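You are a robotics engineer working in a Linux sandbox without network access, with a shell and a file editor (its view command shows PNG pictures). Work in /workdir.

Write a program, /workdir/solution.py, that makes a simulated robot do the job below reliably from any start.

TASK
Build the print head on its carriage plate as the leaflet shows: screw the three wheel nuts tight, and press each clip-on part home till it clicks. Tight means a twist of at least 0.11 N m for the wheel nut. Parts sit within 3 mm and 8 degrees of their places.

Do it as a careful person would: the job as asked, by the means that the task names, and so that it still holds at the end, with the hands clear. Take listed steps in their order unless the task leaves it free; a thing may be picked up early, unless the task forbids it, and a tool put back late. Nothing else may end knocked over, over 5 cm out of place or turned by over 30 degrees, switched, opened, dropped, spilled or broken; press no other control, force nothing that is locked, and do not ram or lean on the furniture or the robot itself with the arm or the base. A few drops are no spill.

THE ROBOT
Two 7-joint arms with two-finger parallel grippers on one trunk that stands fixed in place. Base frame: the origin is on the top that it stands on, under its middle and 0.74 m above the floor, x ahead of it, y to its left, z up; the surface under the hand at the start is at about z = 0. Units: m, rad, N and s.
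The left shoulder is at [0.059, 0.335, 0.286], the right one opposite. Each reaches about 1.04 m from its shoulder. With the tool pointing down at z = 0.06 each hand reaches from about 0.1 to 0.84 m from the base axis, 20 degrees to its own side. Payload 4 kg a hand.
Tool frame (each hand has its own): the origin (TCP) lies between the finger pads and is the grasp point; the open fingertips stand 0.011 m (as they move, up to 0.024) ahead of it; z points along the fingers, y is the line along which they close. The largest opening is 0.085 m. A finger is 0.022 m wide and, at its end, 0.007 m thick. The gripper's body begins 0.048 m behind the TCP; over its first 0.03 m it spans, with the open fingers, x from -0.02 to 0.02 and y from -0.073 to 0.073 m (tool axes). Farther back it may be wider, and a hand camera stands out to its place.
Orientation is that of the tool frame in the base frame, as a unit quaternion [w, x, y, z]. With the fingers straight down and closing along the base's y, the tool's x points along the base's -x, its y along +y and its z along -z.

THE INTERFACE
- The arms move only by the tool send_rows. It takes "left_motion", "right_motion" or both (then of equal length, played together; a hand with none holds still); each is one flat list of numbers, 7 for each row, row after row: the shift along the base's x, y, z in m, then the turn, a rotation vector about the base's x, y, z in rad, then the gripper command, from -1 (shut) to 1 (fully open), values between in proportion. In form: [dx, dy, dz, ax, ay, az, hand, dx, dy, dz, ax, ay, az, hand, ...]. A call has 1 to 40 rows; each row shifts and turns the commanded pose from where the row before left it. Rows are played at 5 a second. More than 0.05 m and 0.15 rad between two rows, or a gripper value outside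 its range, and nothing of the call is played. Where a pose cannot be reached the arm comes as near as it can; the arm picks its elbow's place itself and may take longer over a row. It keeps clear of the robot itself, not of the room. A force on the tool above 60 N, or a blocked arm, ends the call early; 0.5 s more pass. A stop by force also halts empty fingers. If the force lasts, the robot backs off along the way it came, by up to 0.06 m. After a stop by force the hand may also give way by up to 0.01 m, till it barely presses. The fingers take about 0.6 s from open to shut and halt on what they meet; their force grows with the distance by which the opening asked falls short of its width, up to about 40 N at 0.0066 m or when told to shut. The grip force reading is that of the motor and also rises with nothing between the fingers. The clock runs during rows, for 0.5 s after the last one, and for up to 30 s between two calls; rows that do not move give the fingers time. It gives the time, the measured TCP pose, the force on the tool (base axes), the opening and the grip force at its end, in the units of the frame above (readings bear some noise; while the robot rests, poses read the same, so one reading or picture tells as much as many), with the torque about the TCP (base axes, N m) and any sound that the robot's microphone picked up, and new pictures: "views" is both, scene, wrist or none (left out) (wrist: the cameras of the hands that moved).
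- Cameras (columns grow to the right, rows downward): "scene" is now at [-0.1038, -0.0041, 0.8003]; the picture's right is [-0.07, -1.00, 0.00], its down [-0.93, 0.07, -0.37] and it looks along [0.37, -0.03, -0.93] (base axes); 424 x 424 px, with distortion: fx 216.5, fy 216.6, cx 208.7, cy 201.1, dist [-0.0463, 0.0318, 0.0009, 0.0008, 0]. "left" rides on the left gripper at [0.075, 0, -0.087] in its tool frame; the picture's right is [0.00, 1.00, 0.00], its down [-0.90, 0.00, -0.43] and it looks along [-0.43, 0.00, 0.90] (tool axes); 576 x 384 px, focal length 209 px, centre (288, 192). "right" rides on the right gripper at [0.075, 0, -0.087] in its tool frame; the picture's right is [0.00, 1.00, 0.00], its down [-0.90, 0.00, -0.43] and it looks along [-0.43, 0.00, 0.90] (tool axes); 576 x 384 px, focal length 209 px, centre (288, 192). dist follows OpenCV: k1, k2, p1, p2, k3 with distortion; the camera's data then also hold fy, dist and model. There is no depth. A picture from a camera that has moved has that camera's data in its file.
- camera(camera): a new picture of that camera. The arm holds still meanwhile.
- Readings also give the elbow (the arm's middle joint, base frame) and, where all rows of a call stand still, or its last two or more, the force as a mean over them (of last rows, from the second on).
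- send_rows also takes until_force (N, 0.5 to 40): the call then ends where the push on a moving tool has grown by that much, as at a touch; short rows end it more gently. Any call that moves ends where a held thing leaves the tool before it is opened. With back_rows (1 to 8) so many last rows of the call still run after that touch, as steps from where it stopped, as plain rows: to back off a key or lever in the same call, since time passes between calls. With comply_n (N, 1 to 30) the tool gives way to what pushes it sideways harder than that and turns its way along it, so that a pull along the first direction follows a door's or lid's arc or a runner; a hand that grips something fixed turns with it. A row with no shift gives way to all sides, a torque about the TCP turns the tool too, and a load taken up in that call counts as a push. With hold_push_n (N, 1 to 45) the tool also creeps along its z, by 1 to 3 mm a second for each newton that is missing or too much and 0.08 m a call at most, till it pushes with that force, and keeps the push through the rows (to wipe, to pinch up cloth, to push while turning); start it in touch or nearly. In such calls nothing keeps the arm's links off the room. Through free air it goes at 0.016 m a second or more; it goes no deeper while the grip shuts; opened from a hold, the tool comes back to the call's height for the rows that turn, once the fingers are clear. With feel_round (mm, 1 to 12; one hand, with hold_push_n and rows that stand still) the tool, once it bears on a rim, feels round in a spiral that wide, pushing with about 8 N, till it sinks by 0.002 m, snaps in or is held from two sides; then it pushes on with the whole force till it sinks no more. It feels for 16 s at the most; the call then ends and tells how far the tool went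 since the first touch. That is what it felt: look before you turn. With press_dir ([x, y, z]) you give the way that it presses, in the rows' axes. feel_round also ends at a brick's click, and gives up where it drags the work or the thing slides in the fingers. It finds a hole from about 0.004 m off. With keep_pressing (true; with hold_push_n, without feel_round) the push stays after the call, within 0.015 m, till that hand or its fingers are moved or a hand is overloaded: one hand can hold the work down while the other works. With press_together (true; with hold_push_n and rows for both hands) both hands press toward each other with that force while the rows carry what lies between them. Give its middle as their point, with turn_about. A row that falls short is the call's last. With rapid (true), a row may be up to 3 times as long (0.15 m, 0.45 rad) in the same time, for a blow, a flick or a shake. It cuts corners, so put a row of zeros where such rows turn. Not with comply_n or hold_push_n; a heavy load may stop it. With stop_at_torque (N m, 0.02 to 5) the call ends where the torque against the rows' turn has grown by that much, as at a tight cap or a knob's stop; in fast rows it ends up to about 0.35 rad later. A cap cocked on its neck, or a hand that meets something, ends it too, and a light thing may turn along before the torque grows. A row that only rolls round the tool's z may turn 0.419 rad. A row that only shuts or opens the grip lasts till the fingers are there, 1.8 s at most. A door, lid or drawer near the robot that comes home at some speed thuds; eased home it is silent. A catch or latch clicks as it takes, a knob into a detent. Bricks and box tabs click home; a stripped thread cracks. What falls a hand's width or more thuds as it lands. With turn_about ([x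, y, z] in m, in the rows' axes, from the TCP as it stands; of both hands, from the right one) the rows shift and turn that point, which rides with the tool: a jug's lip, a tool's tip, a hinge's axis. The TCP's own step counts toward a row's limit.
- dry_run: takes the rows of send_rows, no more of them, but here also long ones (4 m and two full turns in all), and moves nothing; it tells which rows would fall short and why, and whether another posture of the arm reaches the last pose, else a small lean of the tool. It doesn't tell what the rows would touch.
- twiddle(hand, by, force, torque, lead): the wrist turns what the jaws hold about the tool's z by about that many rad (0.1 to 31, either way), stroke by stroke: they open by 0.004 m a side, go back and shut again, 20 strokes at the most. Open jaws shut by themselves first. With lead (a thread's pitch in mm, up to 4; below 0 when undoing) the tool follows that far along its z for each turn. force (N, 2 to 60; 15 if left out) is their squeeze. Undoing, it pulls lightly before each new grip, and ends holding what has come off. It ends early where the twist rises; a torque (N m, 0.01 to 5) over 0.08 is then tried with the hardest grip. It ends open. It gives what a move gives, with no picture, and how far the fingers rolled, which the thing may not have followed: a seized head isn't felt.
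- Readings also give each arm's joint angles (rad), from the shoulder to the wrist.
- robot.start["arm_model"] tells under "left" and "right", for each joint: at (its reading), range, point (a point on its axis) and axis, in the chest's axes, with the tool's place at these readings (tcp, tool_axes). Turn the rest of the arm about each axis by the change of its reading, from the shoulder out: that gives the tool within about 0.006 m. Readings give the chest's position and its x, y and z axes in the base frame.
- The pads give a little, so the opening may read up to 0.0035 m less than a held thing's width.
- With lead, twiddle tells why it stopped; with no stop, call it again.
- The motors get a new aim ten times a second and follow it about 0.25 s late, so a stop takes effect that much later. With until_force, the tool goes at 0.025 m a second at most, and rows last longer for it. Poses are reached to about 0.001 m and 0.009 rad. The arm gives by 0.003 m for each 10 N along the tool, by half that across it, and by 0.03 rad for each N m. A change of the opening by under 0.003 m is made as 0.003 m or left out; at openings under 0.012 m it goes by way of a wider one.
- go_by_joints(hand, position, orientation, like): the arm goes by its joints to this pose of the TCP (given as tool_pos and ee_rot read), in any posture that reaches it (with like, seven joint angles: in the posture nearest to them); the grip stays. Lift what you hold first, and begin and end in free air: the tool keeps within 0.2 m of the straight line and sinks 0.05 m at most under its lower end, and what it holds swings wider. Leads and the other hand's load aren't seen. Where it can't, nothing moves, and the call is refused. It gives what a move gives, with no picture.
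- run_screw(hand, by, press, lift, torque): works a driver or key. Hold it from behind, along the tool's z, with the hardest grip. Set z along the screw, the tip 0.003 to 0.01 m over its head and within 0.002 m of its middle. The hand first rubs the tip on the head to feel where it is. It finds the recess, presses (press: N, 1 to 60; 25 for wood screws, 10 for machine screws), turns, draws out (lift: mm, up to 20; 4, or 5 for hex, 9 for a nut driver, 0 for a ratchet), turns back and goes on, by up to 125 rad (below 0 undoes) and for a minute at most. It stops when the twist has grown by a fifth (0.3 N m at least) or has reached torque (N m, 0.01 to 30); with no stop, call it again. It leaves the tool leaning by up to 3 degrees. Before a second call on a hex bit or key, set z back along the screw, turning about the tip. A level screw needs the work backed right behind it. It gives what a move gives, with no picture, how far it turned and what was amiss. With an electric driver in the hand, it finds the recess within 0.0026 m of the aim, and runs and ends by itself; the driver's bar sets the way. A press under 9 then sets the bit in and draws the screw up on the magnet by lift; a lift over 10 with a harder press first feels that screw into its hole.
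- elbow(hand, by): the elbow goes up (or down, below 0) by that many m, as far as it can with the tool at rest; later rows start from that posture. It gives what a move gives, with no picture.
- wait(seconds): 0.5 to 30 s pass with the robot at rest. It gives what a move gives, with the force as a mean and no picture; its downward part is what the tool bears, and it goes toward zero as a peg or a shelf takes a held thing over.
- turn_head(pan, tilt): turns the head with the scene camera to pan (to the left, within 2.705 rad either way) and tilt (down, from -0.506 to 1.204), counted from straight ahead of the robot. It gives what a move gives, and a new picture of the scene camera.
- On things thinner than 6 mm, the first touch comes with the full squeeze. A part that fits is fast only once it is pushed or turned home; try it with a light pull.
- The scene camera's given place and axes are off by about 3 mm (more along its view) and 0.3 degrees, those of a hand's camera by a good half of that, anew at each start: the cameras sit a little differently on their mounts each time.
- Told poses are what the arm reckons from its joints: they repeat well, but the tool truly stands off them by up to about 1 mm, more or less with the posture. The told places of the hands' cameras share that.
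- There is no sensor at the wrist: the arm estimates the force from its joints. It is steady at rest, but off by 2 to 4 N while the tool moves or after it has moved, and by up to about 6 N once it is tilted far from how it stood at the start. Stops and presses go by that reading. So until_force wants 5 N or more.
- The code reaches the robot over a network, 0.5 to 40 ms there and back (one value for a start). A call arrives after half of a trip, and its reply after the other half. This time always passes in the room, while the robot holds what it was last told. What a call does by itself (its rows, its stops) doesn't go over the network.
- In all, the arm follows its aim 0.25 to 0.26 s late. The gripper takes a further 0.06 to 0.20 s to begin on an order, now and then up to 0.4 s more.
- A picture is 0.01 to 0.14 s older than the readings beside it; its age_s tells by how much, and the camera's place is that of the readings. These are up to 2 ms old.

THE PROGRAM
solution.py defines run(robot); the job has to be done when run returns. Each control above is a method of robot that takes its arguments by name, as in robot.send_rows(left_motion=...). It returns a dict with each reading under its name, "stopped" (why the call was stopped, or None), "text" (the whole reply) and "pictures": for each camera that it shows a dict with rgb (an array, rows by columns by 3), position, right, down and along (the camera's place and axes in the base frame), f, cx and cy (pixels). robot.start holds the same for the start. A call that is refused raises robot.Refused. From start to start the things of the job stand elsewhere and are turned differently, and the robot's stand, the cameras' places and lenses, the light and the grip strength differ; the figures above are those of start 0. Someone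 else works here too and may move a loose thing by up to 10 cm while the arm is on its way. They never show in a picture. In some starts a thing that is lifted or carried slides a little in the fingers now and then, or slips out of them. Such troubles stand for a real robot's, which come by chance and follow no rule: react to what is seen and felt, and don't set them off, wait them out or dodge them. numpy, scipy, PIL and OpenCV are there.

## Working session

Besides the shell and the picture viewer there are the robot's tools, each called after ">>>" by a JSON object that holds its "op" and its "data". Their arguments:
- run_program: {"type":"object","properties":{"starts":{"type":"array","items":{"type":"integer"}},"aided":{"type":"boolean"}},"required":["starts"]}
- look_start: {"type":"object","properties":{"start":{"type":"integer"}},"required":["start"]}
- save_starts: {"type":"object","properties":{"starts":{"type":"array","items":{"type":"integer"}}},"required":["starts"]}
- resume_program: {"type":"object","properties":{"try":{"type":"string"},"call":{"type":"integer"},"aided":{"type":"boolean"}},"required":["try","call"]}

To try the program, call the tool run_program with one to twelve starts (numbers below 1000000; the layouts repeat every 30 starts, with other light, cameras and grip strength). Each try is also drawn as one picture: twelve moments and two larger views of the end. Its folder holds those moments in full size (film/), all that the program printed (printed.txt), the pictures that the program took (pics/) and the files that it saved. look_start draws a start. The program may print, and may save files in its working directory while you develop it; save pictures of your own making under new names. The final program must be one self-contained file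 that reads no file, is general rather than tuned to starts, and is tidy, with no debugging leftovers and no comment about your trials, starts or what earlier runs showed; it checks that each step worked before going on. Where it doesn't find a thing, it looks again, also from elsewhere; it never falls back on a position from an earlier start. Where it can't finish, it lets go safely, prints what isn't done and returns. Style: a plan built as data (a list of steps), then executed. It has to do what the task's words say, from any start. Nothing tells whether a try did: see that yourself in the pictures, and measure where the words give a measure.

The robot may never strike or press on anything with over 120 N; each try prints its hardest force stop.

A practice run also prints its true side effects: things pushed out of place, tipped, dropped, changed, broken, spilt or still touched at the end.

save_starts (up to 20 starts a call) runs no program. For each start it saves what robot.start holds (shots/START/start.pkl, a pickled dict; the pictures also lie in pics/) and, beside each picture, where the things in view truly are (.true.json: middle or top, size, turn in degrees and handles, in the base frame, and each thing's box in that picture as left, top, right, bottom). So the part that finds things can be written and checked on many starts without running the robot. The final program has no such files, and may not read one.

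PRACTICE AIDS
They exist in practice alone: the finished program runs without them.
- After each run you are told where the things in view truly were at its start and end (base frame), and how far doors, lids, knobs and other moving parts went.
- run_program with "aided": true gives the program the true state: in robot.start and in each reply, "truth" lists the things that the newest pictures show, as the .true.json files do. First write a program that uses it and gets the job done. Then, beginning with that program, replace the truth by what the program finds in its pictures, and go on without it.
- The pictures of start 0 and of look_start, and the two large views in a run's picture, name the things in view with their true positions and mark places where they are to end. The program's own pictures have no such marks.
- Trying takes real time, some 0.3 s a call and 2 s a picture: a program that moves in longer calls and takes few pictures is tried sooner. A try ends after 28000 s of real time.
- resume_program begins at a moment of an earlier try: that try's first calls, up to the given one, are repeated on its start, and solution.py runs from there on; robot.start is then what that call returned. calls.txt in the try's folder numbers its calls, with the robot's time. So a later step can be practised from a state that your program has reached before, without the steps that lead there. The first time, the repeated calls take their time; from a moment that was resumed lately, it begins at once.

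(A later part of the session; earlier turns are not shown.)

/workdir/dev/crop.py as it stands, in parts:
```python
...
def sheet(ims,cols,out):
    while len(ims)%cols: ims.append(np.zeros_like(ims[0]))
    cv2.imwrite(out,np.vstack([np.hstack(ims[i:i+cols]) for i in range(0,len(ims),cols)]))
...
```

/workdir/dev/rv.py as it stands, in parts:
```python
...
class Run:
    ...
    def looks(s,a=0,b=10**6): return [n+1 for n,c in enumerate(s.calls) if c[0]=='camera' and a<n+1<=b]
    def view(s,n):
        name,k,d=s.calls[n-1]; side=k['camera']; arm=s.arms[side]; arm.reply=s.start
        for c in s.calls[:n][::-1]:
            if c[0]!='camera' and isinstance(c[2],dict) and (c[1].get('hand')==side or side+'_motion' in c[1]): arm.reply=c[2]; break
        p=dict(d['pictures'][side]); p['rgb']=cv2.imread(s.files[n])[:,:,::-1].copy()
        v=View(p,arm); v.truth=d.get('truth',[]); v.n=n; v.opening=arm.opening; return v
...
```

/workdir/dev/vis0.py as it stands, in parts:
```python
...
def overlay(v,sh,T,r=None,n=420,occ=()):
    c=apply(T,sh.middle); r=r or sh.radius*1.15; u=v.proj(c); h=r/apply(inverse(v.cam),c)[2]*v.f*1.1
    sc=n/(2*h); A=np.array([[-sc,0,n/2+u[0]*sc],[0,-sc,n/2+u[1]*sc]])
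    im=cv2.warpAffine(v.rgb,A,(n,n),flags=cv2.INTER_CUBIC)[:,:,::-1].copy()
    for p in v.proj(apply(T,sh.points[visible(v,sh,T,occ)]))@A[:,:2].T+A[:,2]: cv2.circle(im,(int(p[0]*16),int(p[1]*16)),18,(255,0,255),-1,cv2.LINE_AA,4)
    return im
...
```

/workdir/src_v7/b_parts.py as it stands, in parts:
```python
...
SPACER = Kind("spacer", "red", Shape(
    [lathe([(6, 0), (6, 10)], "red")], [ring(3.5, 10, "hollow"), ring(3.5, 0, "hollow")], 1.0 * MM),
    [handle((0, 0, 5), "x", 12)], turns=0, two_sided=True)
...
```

View /workdir/v.png

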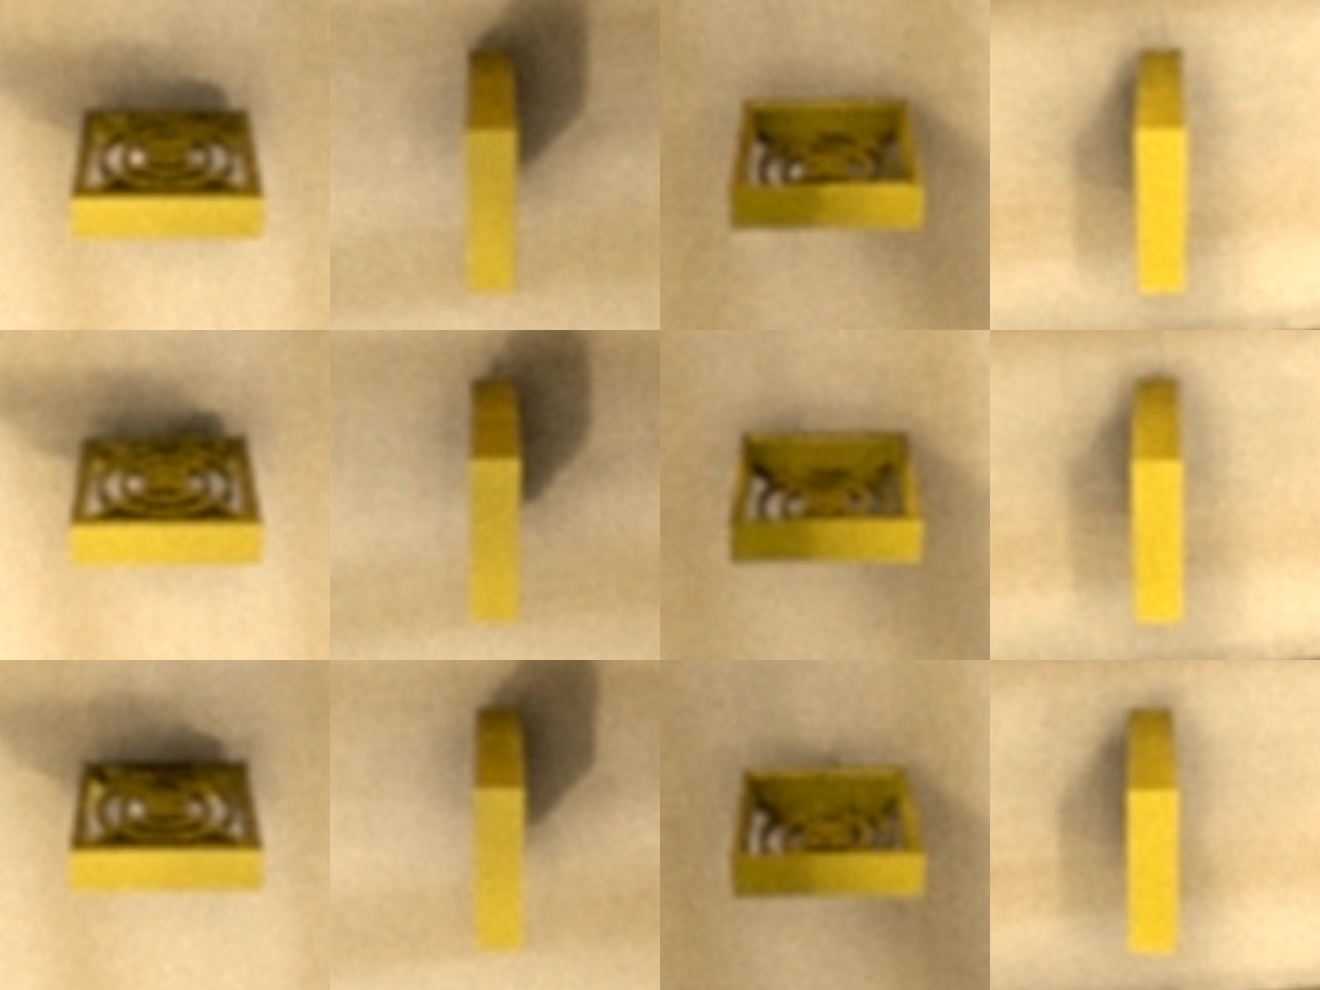

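```bash
cd /workdir; python3 dev/sum.py 026_start119 230 | sed -n '/===== 13/,/===== 15/p'; cat dev/reg.py dev/t3.py; cat src/e_arm.py
```

```text
[507 1511s c86] ===== 13 fan
[509 1513s c86] examined fan [ 327.09 -180.79 13.96] up [0. 0. 1.] score 0.69 moved 1.1 | truth off [ 1.09 0.21 -0.04] yaw 0 tilt 0
[509 1513s c86] take right direct cost 0.7 lean -0 slide -0.0 depth 2.5 w 30 open 42
[528 1542s c99] now ['fan [275.99 5.88 53.07] up [0.01 0.14 0.99] score 0.36 PROPPED']
[528 1542s c99] !! the fan has slipped out of the fingers
[536 1568s c103] examined fan [276. 4.69 51.19] up [-0.13 -0.01 -0.99] score 0.28 PROPPED moved 2.2 | truth off [ 1. -1.31 -1.81] yaw 0 tilt 0
[536 1568s c111] !! the fingers can't get at the fan
[554 1632s c127] survey 0
[586 1704s c150] survey 0.7
[607 1758s c156] survey -0.7
[629 1799s c223] now ['fan [275.75 5.78 51.7 ] up [-0.2 0.1 -0.97] score 0.36 PROPPED']
[629 1799s c223] !! the fan is not where it was
[647 1872s c252] survey 0
[678 1966s c288] survey 0.7
[699 2020s c308] survey -0.7
[721 2075s c376] now ['fan [275.94 6.05 51.91] up [-0.15 0.09 -0.98] score 0.33 PROPPED']
[721 2075s c376] !! the fan is not where it was
[730 2131s c390] examined fan [275.8 5.18 50.74] up [-0.22 0.05 -0.97] score 0.37 PROPPED moved 1.5 | truth off [ 0.8 -0.82 -2.26] yaw 0 tilt 0
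[730 2131s c400] !! the fingers can't get at the fan
[738 2167s c413] examined fan [276.18 5.11 51.47] up [-0.1 -0.01 -0.99] score 0.26 PROPPED moved 0.8 | truth off [ 1.18 -0.89 -1.53] yaw 0 tilt 0
[738 2167s c415] take left DETOUR up->[-0. -1. -0.] cost 26.9 lean 45 slide 11.0 depth 0.0 w 30 open 42
[755 2210s c417] examined fan [418.61 185.24 23.9 ] up [-1. 0. -0.] score 0.55 moved 0.7 | truth off [ 0.61 0.24 -0.1 ] yaw -31 tilt 90
[755 2210s c417] take left DETOUR up->[-0. -0. 1.] cost 9.8 lean 30 slide -4.0 depth 2.5 w 30 open 42
[768 2244s c418] examined fan [418.01 166.71 13.96] up [0. 0. 1.] score 0.74 moved 0.6 | truth off [ 0.01 0.71 -0.04] yaw -1 tilt 0
[768 2244s c418] take left direct cost 0.6 lean -0 slide 0.0 depth 2.5 w 30 open 42
[788 2272s c418] ===== 14 guard
[797 2293s c419] examined guard [ 310.93 -320.93 13.33] up [-0. -0. 1.] score 0.89 moved 0.3 | truth off [ 0.93 0.07 -0.67] yaw -1 tilt 0
[797 2293s c419] take right direct cost 2.7 lean -0 slide 4.0 depth 1.3 w 36 open 48
[811 2315s c419] ===== 15 blower
"""Regression set: every thorough examine of the logged runs. cases() -> (R, line, kind, views, truth, step)"""
exec(open('/workdir/dev/rv.py').read())
def cases(runs,kinds=None):
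    for r in runs:
        R=Run(r); step=0
        for i,l in enumerate(R.log):
            if m:=re.search(r'===== (\d+)',l): step=int(m[1])
            if (m:=re.search(r'examined (.*?) \[(.*?)\]',l)) and (k:=re.search(r'looked around (\d)',R.log[i-1])):
                kind=KEY[m[1].replace(' ','')]
                if kinds and kind not in kinds: continue
                n=int(l[1:].split()[0]); place=np.array(m[2].split(),float)*MM; V=[R.view(x) for x in R.looks(0,n)[-int(k[1]):]]
                ts=[t for v in V for t in v.truth if t['name']==NAMES[kind.name]]
                if ts: yield R,n,kind,V,min(ts,key=lambda t:norm(place-t['centre'])),step,place
R16=['016_start31','016_start32','016_start34','016_start35']
R15=['014_start10','014_start14','014_start27','015_start15','015_start23','015_start25','015_start28','015_start29','013_start19','013_start0','013_start7','013_start22']
def tilt(F): return np.degrees(np.arccos(np.clip(F[2,2],-1,1)))
exec(open('/workdir/dev/reg.py').read())
# all thorough examines: prior = general finder at the true place (fallen) 
kinds=[KEY[a] for a in sys.argv[2:]]; runs=R16 if sys.argv[1]=='16' else R15 if sys.argv[1]=='15' else sys.argv[1].split(',')
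last=None; good=0
for R,n,k,V,t,step,place in cases(runs,kinds):
    if last and last[0]==R.d and last[1] is k and last[2]==t['tilt'] and norm(place-last[3])<0.03: continue
    last=(R.d,k,t['tilt'],place); b=V[0].arm.board; fit_=[Part(s.kind,seat_of(s,b),1) for s in PLAN[:step]]
    solids=[(PLATE,b)]+[(p.kind.shape,p.frame) for p in fit_]; t0=time.time()
    c=np.array(t['centre']); P=[q for q in spots(V,k,b,solids)[:3] if norm(q-c)<0.045]
    prior=P and propped_at(V,k,P[0],b,solids)
    if not prior: print(R.d[-9:],n,k.name,'NO PRIOR',len(P)); continue
    p=confirmed(V,prior,b,fit_,solids,1.0); tt=t['tilt']; e=abs(tilt(p.frame)-tt); e=min(e,abs(tilt(p.frame)-180+tt)) if k.two_sided else e
    bad=e>6 or norm(p.place-c)>0.003
    if bad: print(R.d[-9:],n,k.name,'truth',tt,'got %.0f'%tilt(p.frame),'off',(p.place-c)/MM,f'{p.score:.2f}','PROP'*p.fallen,'prior %.0f %.2f'%(tilt(prior.frame),prior.score),'%.0fs'%(time.time()-t0),flush=True)
    else: good+=1
print('good',good)


# ---------------------------------------------------------------- the arms

DOWN = pose(rotation=np.diag([-1.0, 1.0, -1.0]))
WIDEST = 0.085
HEADROOM = 0.072        # hands and what they hold travel this high, over everything on the board
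GIVE = 0.38 * MM        # how far the arm yields along the tool for each newton
OUT_OF_REACH = "out of reach"


def pointing_down(x, y, z, yaw):
    """The tool upright; its camera stands on the side that the yaw points away from."""
    return shift(x, y, z) @ spin(z=yaw) @ DOWN


class Chain:
    """Kinematics of one arm, kept to postures with the elbow straight up."""

    def __init__(self, model, chest):
        self.rest = np.array(model["at"])
        self.points, self.axes = np.array(model["point"]) + chest, unit(np.array(model["axis"]))
        self.low, self.high = np.array(model["range"]).T
        rotation = Rotation.from_matrix(np.array(model["tool_axes"]).T).as_matrix()
        self.tool = pose(np.array(model["tcp"]) + chest, rotation)
        self.shoulder = self.points[1]
        self.wrist_length = (self.tool[:3, 3] - self.points[5]) @ self.tool[:3, 2]

    def forward(self, joints):
        """The tool's pose, and a point and the direction of each joint's axis."""
        rotation, offset, points, axes = np.eye(3), np.zeros(3), [], []
        for point, axis, step in zip(self.points, self.axes, turn(self.axes * (joints - self.rest)[:, None])):
            points.append(rotation @ point + offset)
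            axes.append(rotation @ axis)
            rotation, offset = rotation @ step, offset + rotation @ (point - step @ point)
        return pose(offset, rotation) @ self.tool, np.array(points), np.array(axes)

    def bearing(self, tool):
        wrist = tool[:3, 3] - self.wrist_length * tool[:3, 2] - self.shoulder
        return np.arctan2(wrist[1], wrist[0])

    def _settle(self, tool, joints):
        for _ in range(25):
            reached, points, axes = self.forward(joints)
            miss = np.r_[tool[:3, 3] - reached[:3, 3], 0.3 * turn_of(tool @ inverse(reached)), -0.3 * joints[2]]
            if np.abs(miss).max() < 5e-4:
                return wrap(joints)
            slopes = np.vstack([np.cross(axes, reached[:3, 3] - points).T, 0.3 * axes.T, 0.3 * np.eye(7)[2]])
            step = np.linalg.solve(slopes.T @ slopes + 1e-4 * np.eye(7), slopes.T @ miss)
            joints = joints + step / max(1, np.abs(step).max() / 0.6)
        return None

    def solve(self, tool, margin=0.04):
        """Joint angles for a pose of the tool, or None."""
        joints = np.array([self.bearing(tool) * self.axes[0, 2], 0.6, 0, 1.8, 0, 0.8, 0])
        reached = self.forward(joints)[0]
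        axes = reached[:3, :3].T @ tool[:3, :3]
        roll = np.arctan2(axes[1, 0] - axes[0, 1], axes[0, 0] + axes[1, 1])
        joints[6] = roll * np.sign(self.axes[6] @ self.tool[:3, 2])
        joints = self._settle(tool, joints)
        if joints is not None and abs(joints[4]) > np.pi / 2:
            joints = wrap(joints * [1, 1, 1, 1, 1, -1, 1] + np.pi * np.array([0, 0, 0, 0, 1, 0, 1]))
        if joints is None or (joints < self.low + margin).any() or (joints > self.high - margin).any():
            return None
        return joints


class Arm:
    """One arm with its gripper and camera."""

    def __init__(self, robot, side):
        self.robot, self.side, self.reply = robot, side, robot.start
        models, chest = robot.start["arm_model"], np.array(robot.start["chest position"])
        self.chain = Chain(models[side], chest)
        self.sign = np.sign(self.chain.shoulder[1])
        columns = [chest + model["point"][0] for model in models.values()] + [chest]
        self.feet = [pose(column * (1 - UP)) for column in columns]
        self.park = pointing_down(0.37, 0.42 * self.sign, 0.18, np.pi)
        self.aim, self.asked, self.clicks = self.tool, WIDEST, 0
        self.load = np.zeros((0, 3))    # the corners of what it holds, in the tool's frame
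        self.trim = np.eye(4)           # how its camera sits on the mount
        self.middles = [0.0]            # the y at which its camera has seen the middle between the pads
        self.board = None               # the board's frame, as this arm reckons it
        self.table_colour = None

    def reading(self, name):
        return np.array(self.reply[f"{self.side}_{name}"])

    @property
    def tool(self):
        w, x, y, z = self.reading("ee_rot")
        return pose(self.reading("tool_pos"), Rotation.from_quat([x, y, z, w]).as_matrix())

    @property
    def opening(self):
        return float(self.reading("grip_width"))

    @property
    def push(self):
        return self.reading("ft_force")[2]

    @property
    def corners(self):
        """Those of the hand and its load, in the tool's frame."""
        return np.vstack([hand_solid(0, True).corners, hand_solid(85).corners, self.load])

    @property
    def elbow_lean(self):
        return abs(self.reading("joint angles")[2])

    @property
    def is_parked(self):
        return self.is_at(self.park, 0.02, 0.2)

    def is_at(self, goal, distance=3 * MM, angle=0.05):
        miss = twist_between(goal, self.tool)
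        return norm(miss[:3]) < distance and norm(miss[3:]) < angle

    def call(self, control, **arguments):
        """Uses one of the robot's controls; tells why it stopped early, or None."""
        self.reply = getattr(self.robot, control)(**arguments)
        self.aim = self.tool
        self.clicks += self.reply["text"].count("snap")
        return self.reply["stopped"] or (OUT_OF_REACH if OUT_OF_REACH in self.reply["text"] else None)

    def send(self, steps, **options):
        rows = np.c_[steps, np.full(len(steps), 2 * self.asked / WIDEST - 1)]
        return self.call("send_rows", **{f"{self.side}_motion": rows.ravel().tolist()}, **options)

    def look(self):
        return View(self.robot.camera(camera=self.side)["pictures"][self.side], self)

    def follow(self, path, opening=None, pace=0.04, **options):
        """Sends the tool through the poses; tells why it stopped early, or None.

        Rows count from the commanded pose, which `aim` keeps track of. The next move makes up for a large
        miss; small ones come from friction in the joints, and are mostly left alone.
        """
        self.asked = self.asked if opening is None else min(opening, WIDEST)
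        steps = []
        for start, end in zip([self.aim, *path], path):
            step = np.r_[end[:3, 3] - start[:3, 3], turn_of(end @ inverse(start))]
            count = max(1, int(np.ceil(max(norm(step[:3]) / pace, norm(step[3:]) / 0.145))))
            steps += [step / count] * count
        for first in range(0, len(steps), 40):
            stopped = self.send(steps[first:first + 40], **options)
            if stopped:
                return stopped
        miss = twist_between(path[-1], self.tool).reshape(2, 3)
        trust = 1 - 0.8 * np.minimum(1, np.array([MM, 0.012]) / (norm(miss) + 1e-9))
        self.aim = twisted(path[-1], (trust[:, None] * miss).ravel() * (self.push < 6))
        return None

    def grip(self, opening):
        self.follow([self.aim], opening)

    def touch(self, depth):
        """Goes down till it meets something, by the depth at most. The commanded pose stays on that line."""
        line = self.aim
        if self.follow([shift(z=-depth) @ line], pace=3 * MM, until_force=8):
            self.aim = shift(z=self.tool[2, 3] - line[2, 3]) @ line
        else:
            self.ease()

    def press(self, force, stages):
        """From a touch, presses down in stages till something clicks or the force is reached."""
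        clicks = self.clicks
        for _ in range(stages):
            lacking = min(force - self.push, 25)
            if self.clicks > clicks or lacking < 3 or self.follow([shift(z=-GIVE * lacking) @ self.aim], pace=3 * MM):
                break
        self.ease()

    def ease(self):
        """Takes the load off the tool."""
        self.follow([shift(z=self.tool[2, 3] - self.aim[2, 3]) @ self.aim], pace=6 * MM)

    def lower(self, goal):
        """Comes down to the goal, the last of the way upright, ready to stop at a touch; tells whether it got there."""
        for force in (8, 10):
            over = [shift(z=0.02) @ goal] * bool(self.aim[2, 3] > goal[2, 3] + 0.025)
            if not self.follow([*over, goal], pace=5 * MM, until_force=force) or self.is_at(goal):
                break
        return self.is_at(goal)

    def raised(self, tool):
        """The pose, moved up and away from the robot's columns till the hand and its load are clear."""
        move = UP * max(0, HEADROOM - apply(tool, self.corners)[:, 2].min())
        for foot in self.feet:
            out = (tool[:3, 3] - foot[:3, 3]) * (1 - UP)
            move = move + unit(out) * max(0, 0.115 - norm(out))
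        return pose(move) @ tool

    def freed(self, tool):
        """The raised pose, drawn back from the leaflet as well."""
        tool = self.raised(tool)
        if self.board is None:
            return tool
        too_far = behind_leaflet(self.board, apply(tool, self.corners)).max() + 0.012
        return pose(-self.board[:3, 1] * max(0, too_far)) @ tool

    def route(self, start, goal):
        """Poses from start to goal on a straight line, turning as the joints would."""
        first, last = self.reading("joint angles"), self.chain.solve(goal)
        if last is None:
            return [goal]
        count = np.ceil(max(1, norm(goal[:3, 3] - start[:3, 3]) / 0.035, np.abs(last - first).max() / 0.1))
        path = []
        for share in np.arange(1, count) / count:
            swung = self.chain.forward(first + share * (last - first))[0]
            step = pose(start[:3, 3] + share * (goal[:3, 3] - start[:3, 3]), swung[:3, :3])
            out = (step[:3, 3] - self.chain.wrist_length * step[:3, 2] - self.chain.shoulder)[:2]
            step[:2, 3] += unit(out) * max(0, min(0.29, norm(out) + 0.6 * min(share, 1 - share)) - norm(out))
            step[:3, :3] = turn((self.chain.bearing(step) - self.chain.bearing(swung)) * UP) @ step[:3, :3]
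            path.append(self.freed(step))
        return path + [goal]

    def rise(self):
        """Goes up till it is clear, at first straight. Empty fingers that come off a part may stop it once."""
        for _ in range(1 if len(self.load) else 2):
            top = self.raised(self.aim)
            height = top[2, 3] - self.aim[2, 3]
            stopped = self.follow([shift(z=min(height, 0.019)) @ self.aim, top], pace=0.02) if height > 3 * MM else None
        return stopped

    def travel(self, goal, opening=None):
        """Goes straight up, across and, if the goal is low, straight down to it."""
        above = self.freed(goal)
        return self.rise() or self.follow([*self.route(self.aim, above), above, goal], opening)

    def swing_home(self):
        """Goes to its parking place by the joints, which also sets the elbow straight up."""
        x, y, z, w = Rotation.from_matrix(self.park[:3, :3]).as_quat().tolist()
        try:
            self.call("go_by_joints", hand=self.side, position=self.park[:3, 3].tolist(), orientation=[w, x, y, z],
                      like=self.chain.solve(self.park).tolist())
        except self.robot.Refused:
            self.travel(self.park)

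    def go_home(self):
        stopped = None if self.is_parked else self.travel(self.park)
        if stopped == OUT_OF_REACH or self.elbow_lean > 0.5:
            self.swing_home()
```

```bash
cd /workdir && export OPENBLAS_NUM_THREADS=1; awk -F'[][ ]' '$2>=509 && $2<=556' runs/026_start119/log.txt | cut -c1-220 | head -60; cat > dev/q9.py <<'EOF'
exec(open('/workdir/dev/rv.py').read())
R=Run('026_start119'); ims=[]
for n in R.looks(513,536):
    v=R.view(n); ims.append(overlay(v,[(SPACER.shape,np.eye(4))],c=np.array([.275,.006,.053]),r=0.035,n=330,dots=False)); print(n,[ (t['centre'],t.get('tilt'),t['yaw']) for t in v.truth if 'fan' in t['name'] and 'hot' in t['name']])
sheet(ims[-12:],4)
EOF
python3 dev/q9.py
```

```text
[509 1513s c86] examined fan [ 327.09 -180.79   13.96] up [0. 0. 1.] score 0.69 moved 1.1 | truth off [ 1.09  0.21 -0.04] yaw 0 tilt 0
[509 1513s c86] take right direct cost 0.7 lean -0 slide -0.0 depth 2.5 w 30 open 42
[510 1514s c86]    ~ send_rows hardest press of base, trunk or arm so far: 72 N | stops so far: 2
[511 1517s c86]    ~ send_rows hardest press of base, trunk or arm so far: 72 N | stops so far: 2
[511 1517s c86]   lower True [-0.49 -0.31 -0.21] turn [-0.12 -0.23 -0.16]
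[512 1517s c86]   take look 0.55 area 2528
[513 1519s c86]    ~ send_rows hardest press of base, trunk or arm so far: 72 N | stops so far: 2
[514 1519s c86]   hold [-0.48  0.44  0.01] y 0.44 agree 0.44/117 like 0.72
[515 1520s c86]    ~ send_rows hardest press of base, trunk or arm so far: 72 N | stops so far: 2
[515 1520s c86]   width 0.03 joints [ 0.53  0.35  0.03  2.25 -0.02  0.54 -0.52]
[516 1522s c86]    ~ send_rows hardest press of base, trunk or arm so far: 72 N | stops so far: 2
[517 1523s c86]    ~ send_rows hardest press of base, trunk or arm so far: 72 N | stops so far: 2
[518 1524s c86]    ~ send_rows hardest press of base, trunk or arm so far: 72 N | stops so far: 2
[519 1526s c86]    ~ send_rows hardest press of base, trunk or arm so far: 72 N | stops so far: 2
[519 1526s c86] look_for fan
[521 1530s c86]    ~ send_rows hardest press of base, trunk or arm so far: 72 N | stops so far: 2
[523 1534s c86]    ~ send_rows hardest press of base, trunk or arm so far: 72 N | stops so far: 2
[525 1538s c87]    ~ send_rows hardest press of base, trunk or arm so far: 72 N | stops so far: 2
[527 1542s c87]    ~ send_rows hardest press of base, trunk or arm so far: 72 N | stops so far: 2
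[528 1542s c87] looked around 4
[528 1542s c99]   now ['fan [275.99   5.88  53.07] up [0.01 0.14 0.99] score 0.36 PROPPED']
[528 1542s c99] !! the fan has slipped out of the fingers
[529 1558s c99]    ~ send_rows hardest press of base, trunk or arm so far: 72 N | stops so far: 2
[531 1561s c99]    ~ send_rows hardest press of base, trunk or arm so far: 72 N | stops so far: 2
[533 1564s c99]    ~ send_rows hardest press of base, trunk or arm so far: 72 N | stops so far: 2
[535 1568s c99]    ~ send_rows hardest press of base, trunk or arm so far: 72 N | stops so far: 2
[536 1568s c99] looked around 4
[536 1568s c103] examined fan [276.     4.69  51.19] up [-0.13 -0.01 -0.99] score 0.28 PROPPED moved 2.2 | truth off [ 1.   -1.31 -1.81] yaw 0 tilt 0
[536 1568s c111] !! the fingers can't get at the fan
[537 1595s c120]    ~ send_rows hardest press of base, trunk or arm so far: 72 N | stops so far: 2
[538 1603s c120]    ~ send_rows hardest press of base, trunk or arm so far: 72 N | stops so far: 2
[540 1606s c120]    ~ send_rows hardest press of base, trunk or arm so far: 72 N | stops so far: 2
[542 1610s c120]    ~ send_rows hardest press of base, trunk or arm so far: 72 N | stops so far: 2
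[544 1615s c120]    ~ send_rows hardest press of base, trunk or arm so far: 72 N | stops so far: 2
[545 1615s c120] looked around 4
[545 1615s c123] look_for fan
[547 1620s c123]    ~ send_rows hardest press of base, trunk or arm so far: 72 N | stops so far: 2
[549 1624s c123]    ~ send_rows hardest press of base, trunk or arm so far: 72 N | stops so far: 2
[551 1628s c123]    ~ send_rows hardest press of base, trunk or arm so far: 72 N | stops so far: 2
[553 1632s c123]    ~ send_rows hardest press of base, trunk or arm so far: 72 N | stops so far: 2
[554 1632s c123] looked around 4
[554 1632s c127] survey 0
[555 1643s c127]    ~ send_rows hardest press of base, trunk or arm so far: 72 N | stops so far: 2
514 [([0.325, -0.181, 0.014], 0, 178.0)]
520 [([0.275, 0.006, 0.053], 0, 180.0)]
522 [([0.275, 0.006, 0.053], 0, 180.0)]
524 [([0.275, 0.006, 0.053], 0, 180.0)]
526 [([0.275, 0.006, 0.053], 0, 180.0)]
528 [([0.275, 0.006, 0.053], 0, 180.0)]
530 [([0.275, 0.006, 0.053], 0, 180.0)]
532 [([0.275, 0.006, 0.053], 0, 180.0)]
534 [([0.275, 0.006, 0.053], 0, 180.0)]
536 [([0.275, 0.006, 0.053], 0, 180.0)]
```

View /workdir/v.png

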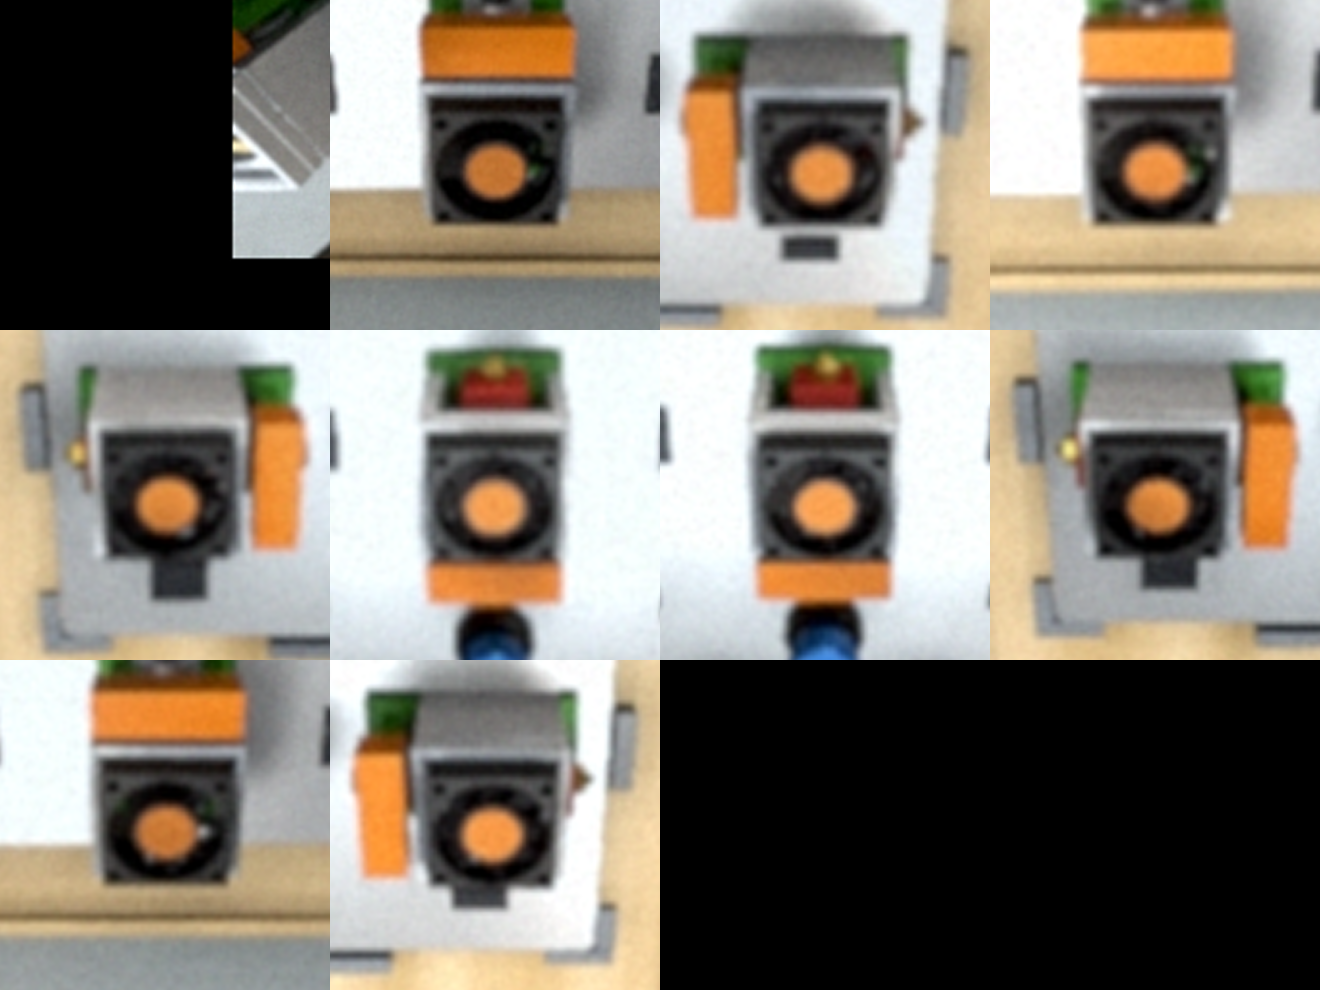

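```bash
cd /workdir && grep -n "hardest press" runs/026_start119/log.txt | head -3; n=$(grep -n "hardest press" runs/026_start119/log.txt | head -1 | cut -d: -f1); sed -n "$((n-25)),$((n+45))p" runs/026_start119/log.txt | cut -c1-260; grep -l "hardest press" runs/*/log.txt runs/*/calls.txt; cat runs/026_start119/printed.txt; ls runs/026_start119 runs/026_start119/film
```

```text
238:[376 1207s c77]    ~ send_rows the right upper arm leant on something, up to 55 N | hardest press of base, trunk or arm so far: 35 N | stops so far: 1 | stopped in row 24 (right hand): the arm was blocked (upper arm on something outside); the commanded pose is now the measured one
240:[377 1211s c77]    ~ send_rows the right upper arm leant on something, up to 14 N | hardest press of base, trunk or arm so far: 35 N | stops so far: 1
241:[378 1214s c77]    ~ send_rows hardest press of base, trunk or arm so far: 35 N | stops so far: 1
[332 1107s c74]   take look 0.40 area 2761
[334 1108s c74]   hold [-0.05 -0.2   0.01] y -0.2 agree 0.48/229 like 0.42
[335 1109s c74]   width 0.0218 joints [ 0.99  0.58  1.02  2.13 -0.7   0.81 -1.27]
[337 1114s c74]   hold [0.65 0.43 0.01] y 0.24 agree 0.52/229 like 0.44
[337 1114s c74]   seat [ 0.57 -0.13 -0.   -0.    0.    0.16]
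[339 1118s c74]   touch rel [ 0.26  0.32 -0.06] F [ 0.8 -1.4  0.4] clicks 0 w 0.0218
[342 1120s c74]   shows_on look 0.46 area 1654
[342 1120s c74] ===== 11 clamp
[345 1130s c74] swing right [ 0.22  0.23  0.61  2.1  -0.17  0.87  0.49]
[352 1145s c74] looked around 4
[352 1145s c75] examined clamp [ 133.7  -274.04    5.48] up [-0. -0.  1.] score 0.74 moved 0.5 | truth off [ 0.7   0.96 -0.52] yaw 0 tilt 0
[352 1145s c75] take right DETOUR up->[-0. -0.  1.] cost 8.4 lean 38 slide 4.0 depth 1.0 w 11 open 23
[355 1159s c75]   lower True [-0.22 -0.21 -0.17] turn [-0.14  0.16 -0.08]
[356 1159s c75]   take look 0.25 area 652
[358 1161s c75]   width 0.0111 joints [-0.11  0.58 -0.45  2.34  0.06  0.89 -0.38]
[358 1161s c75] set down
[360 1167s c76]   lower True [ 0.43 -0.96  0.12] turn [-0.06 -0.08 -0.19]
[362 1170s c76]   at clamp [ 418.45 -195.39   14.5 ] up [-0.  0.  1.] score 0.30
[370 1186s c76] looked around 4
[370 1186s c77] examined clamp [ 416.99 -197.14   14.35] up [ 0. -1.  0.] score 0.80 moved 2.3 | truth off [ 0.99 -0.14 -0.65] yaw 0 tilt 0
[370 1186s c77] take right DETOUR up->[0. 0. 1.] cost 13.3 lean 30 slide 0.0 depth 0.0 w 34 open 46
[372 1198s c77]   lower True [ 0.04  0.01 -0.24] turn [ 0.02 -0.24 -0.25]
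[373 1198s c77]   take look 0.50 area 1420
[375 1201s c77]   width 0.034 joints [ 0.4   0.61 -0.56  2.12  1.09  0.97  0.52]
[375 1201s c77] set down
[376 1207s c77]    ~ send_rows the right upper arm leant on something, up to 55 N | hardest press of base, trunk or arm so far: 35 N | stops so far: 1 | stopped in row 24 (right hand): the arm was blocked (upper arm on something outside); the commanded pose is
[376 1207s c77]   !travel off right [ 425.78 -214.66   92.25] [-2.28  1.56  0.35] [ 7.18 -2.48  2.87] [-0.75  1.24 -0.96  1.62  0.05  1.16  1.91]
[377 1211s c77]    ~ send_rows the right upper arm leant on something, up to 14 N | hardest press of base, trunk or arm so far: 35 N | stops so far: 1
[378 1214s c77]    ~ send_rows hardest press of base, trunk or arm so far: 35 N | stops so far: 1
[378 1214s c77]   lower True [-0.26  0.11  1.06] turn [0.11 0.18 0.32]
[379 1215s c77]    ~ send_rows hardest press of base, trunk or arm so far: 35 N | stops so far: 1
[380 1216s c77]    ~ send_rows hardest press of base, trunk or arm so far: 35 N | stops so far: 1
[380 1216s c77]   at clamp [ 415.29 -195.41   14.5 ] up [-0. -1. -0.] score 0.30
[381 1220s c78]    ~ send_rows hardest press of base, trunk or arm so far: 35 N | stops so far: 1
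[383 1225s c78]    ~ send_rows hardest press of base, trunk or arm so far: 35 N | stops so far: 1
[385 1229s c78]    ~ send_rows hardest press of base, trunk or arm so far: 35 N | stops so far: 1
[387 1233s c78]    ~ send_rows hardest press of base, trunk or arm so far: 35 N | stops so far: 1
[388 1233s c78] looked around 4
[388 1233s c79] examined clamp [ 416.83 -196.28   14.42] up [ 0. -1. -0.] score 0.86 moved 1.8 | truth off [ 0.83  0.72 -0.58] yaw -0 tilt 0
[388 1233s c79] take right DETOUR up->[-0.  0.  1.] cost 16.3 lean 30 slide -0.0 depth 0.0 w 34 open 46
[389 1243s c79]    ~ send_rows hardest press of base, trunk or arm so far: 35 N | stops so far: 1
[390 1248s c79]    ~ send_rows hardest press of base, trunk or arm so far: 35 N | stops so far: 1
[391 1252s c79]    ~ send_rows hardest press of base, trunk or arm so far: 35 N | stops so far: 1
[391 1252s c79]   lower True [-0.59  0.68 -0.21] turn [ 0.16 -0.08  0.05]
[392 1252s c79]   take look 0.51 area 1402
[393 1253s c79]    ~ send_rows hardest press of base, trunk or arm so far: 35 N | stops so far: 1
[394 1255s c79]    ~ send_rows hardest press of base, trunk or arm so far: 35 N | stops so far: 1
[394 1255s c79]   width 0.034 joints [ 0.57  0.57 -0.32  2.11  0.99  0.87  0.61]
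[394 1255s c79] set down
[395 1260s c79]    ~ send_rows the right upper arm leant on something, up to 29 N | hardest press of base, trunk or arm so far: 35 N | stops so far: 1
[396 1263s c79]    ~ send_rows the right upper arm leant on something, up to 73 N | hardest press of base, trunk or arm so far: 72 N | stops so far: 2 | stopped in row 7 (right hand): the arm was blocked (upper arm on something outside); the commanded pose is 
[397 1265s c79]    ~ send_rows hardest press of base, trunk or arm so far: 72 N | stops so far: 2
[397 1265s c79]   lower True [-0.08  0.02  0.5 ] turn [ 0.01 -0.15 -0.31]
[398 1266s c79]    ~ send_rows hardest press of base, trunk or arm so far: 72 N | stops so far: 2
[399 1267s c79]    ~ send_rows hardest press of base, trunk or arm so far: 72 N | stops so far: 2
[399 1267s c79]   at clamp [ 417.96 -194.42   14.5 ] up [-0.  0.  1.] score 0.30
[400 1271s c79]    ~ send_rows hardest press of base, trunk or arm so far: 72 N | stops so far: 2
[402 1274s c79]    ~ send_rows hardest press of base, trunk or arm so far: 72 N | stops so far: 2
[404 1278s c79]    ~ send_rows hardest press of base, trunk or arm so far: 72 N | stops so far: 2
[406 1283s c79]    ~ send_rows hardest press of base, trunk or arm so far: 72 N | stops so far: 2
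[407 1283s c79] looked around 4
[407 1283s c80] examined clamp [ 419.09 -194.81   14.36] up [-0. -1.  0.] score 0.89 moved 1.2 | truth off [ 1.09  0.19 -0.64] yaw 0 tilt 90
[407 1283s c81] take right DETOUR up->[-0.  0.  1.] cost 19.1 lean 30 slide -0.0 depth 0.0 w 34 open 46
[408 1292s c81]    ~ send_rows hardest press of base, trunk or arm so far: 72 N | stops so far: 2
[409 1296s c81]    ~ send_rows hardest press of base, trunk or arm so far: 72 N | stops so far: 2
[410 1300s c81]    ~ send_rows hardest press of base, trunk or arm so far: 72 N | stops so far: 2
[410 1300s c81]   lower True [ 0.34  0.33 -0.05] turn [ 0.14 -0.24  0.15]
[411 1300s c81]   take look 0.30 area 1355
[412 1301s c81]    ~ send_rows hardest press of base, trunk or arm so far: 72 N | stops so far: 2
[413 1303s c81]    ~ send_rows hardest press of base, trunk or arm so far: 72 N | stops so far: 2
[413 1303s c81]   width 0.034 joints [ 0.72  0.62 -0.07  1.93  0.66  0.94  0.66]
runs/026_start119/log.txt
The print head is built.
sim 2458s real 3281s cpu 425s rss 886 calls 906 ['the fan has slipped out of the fingers', "the fingers can't get at the fan", 'the fan is not where it was', 'the fan is not where it was', "the fingers can't get at the fan"]
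runs/026_start119:
calls.pkl
calls.txt
film
film.png
log.txt
pics
printed.txt
solution.py

runs/026_start119/film:
00_0s.png
01_38s.png
02_109s.png
03_180s.png
04_260s.png
05_417s.png
06_759s.png
07_1114s.png
08_1456s.png
09_1790s.png
10_2111s.png
11_2458s.png
```

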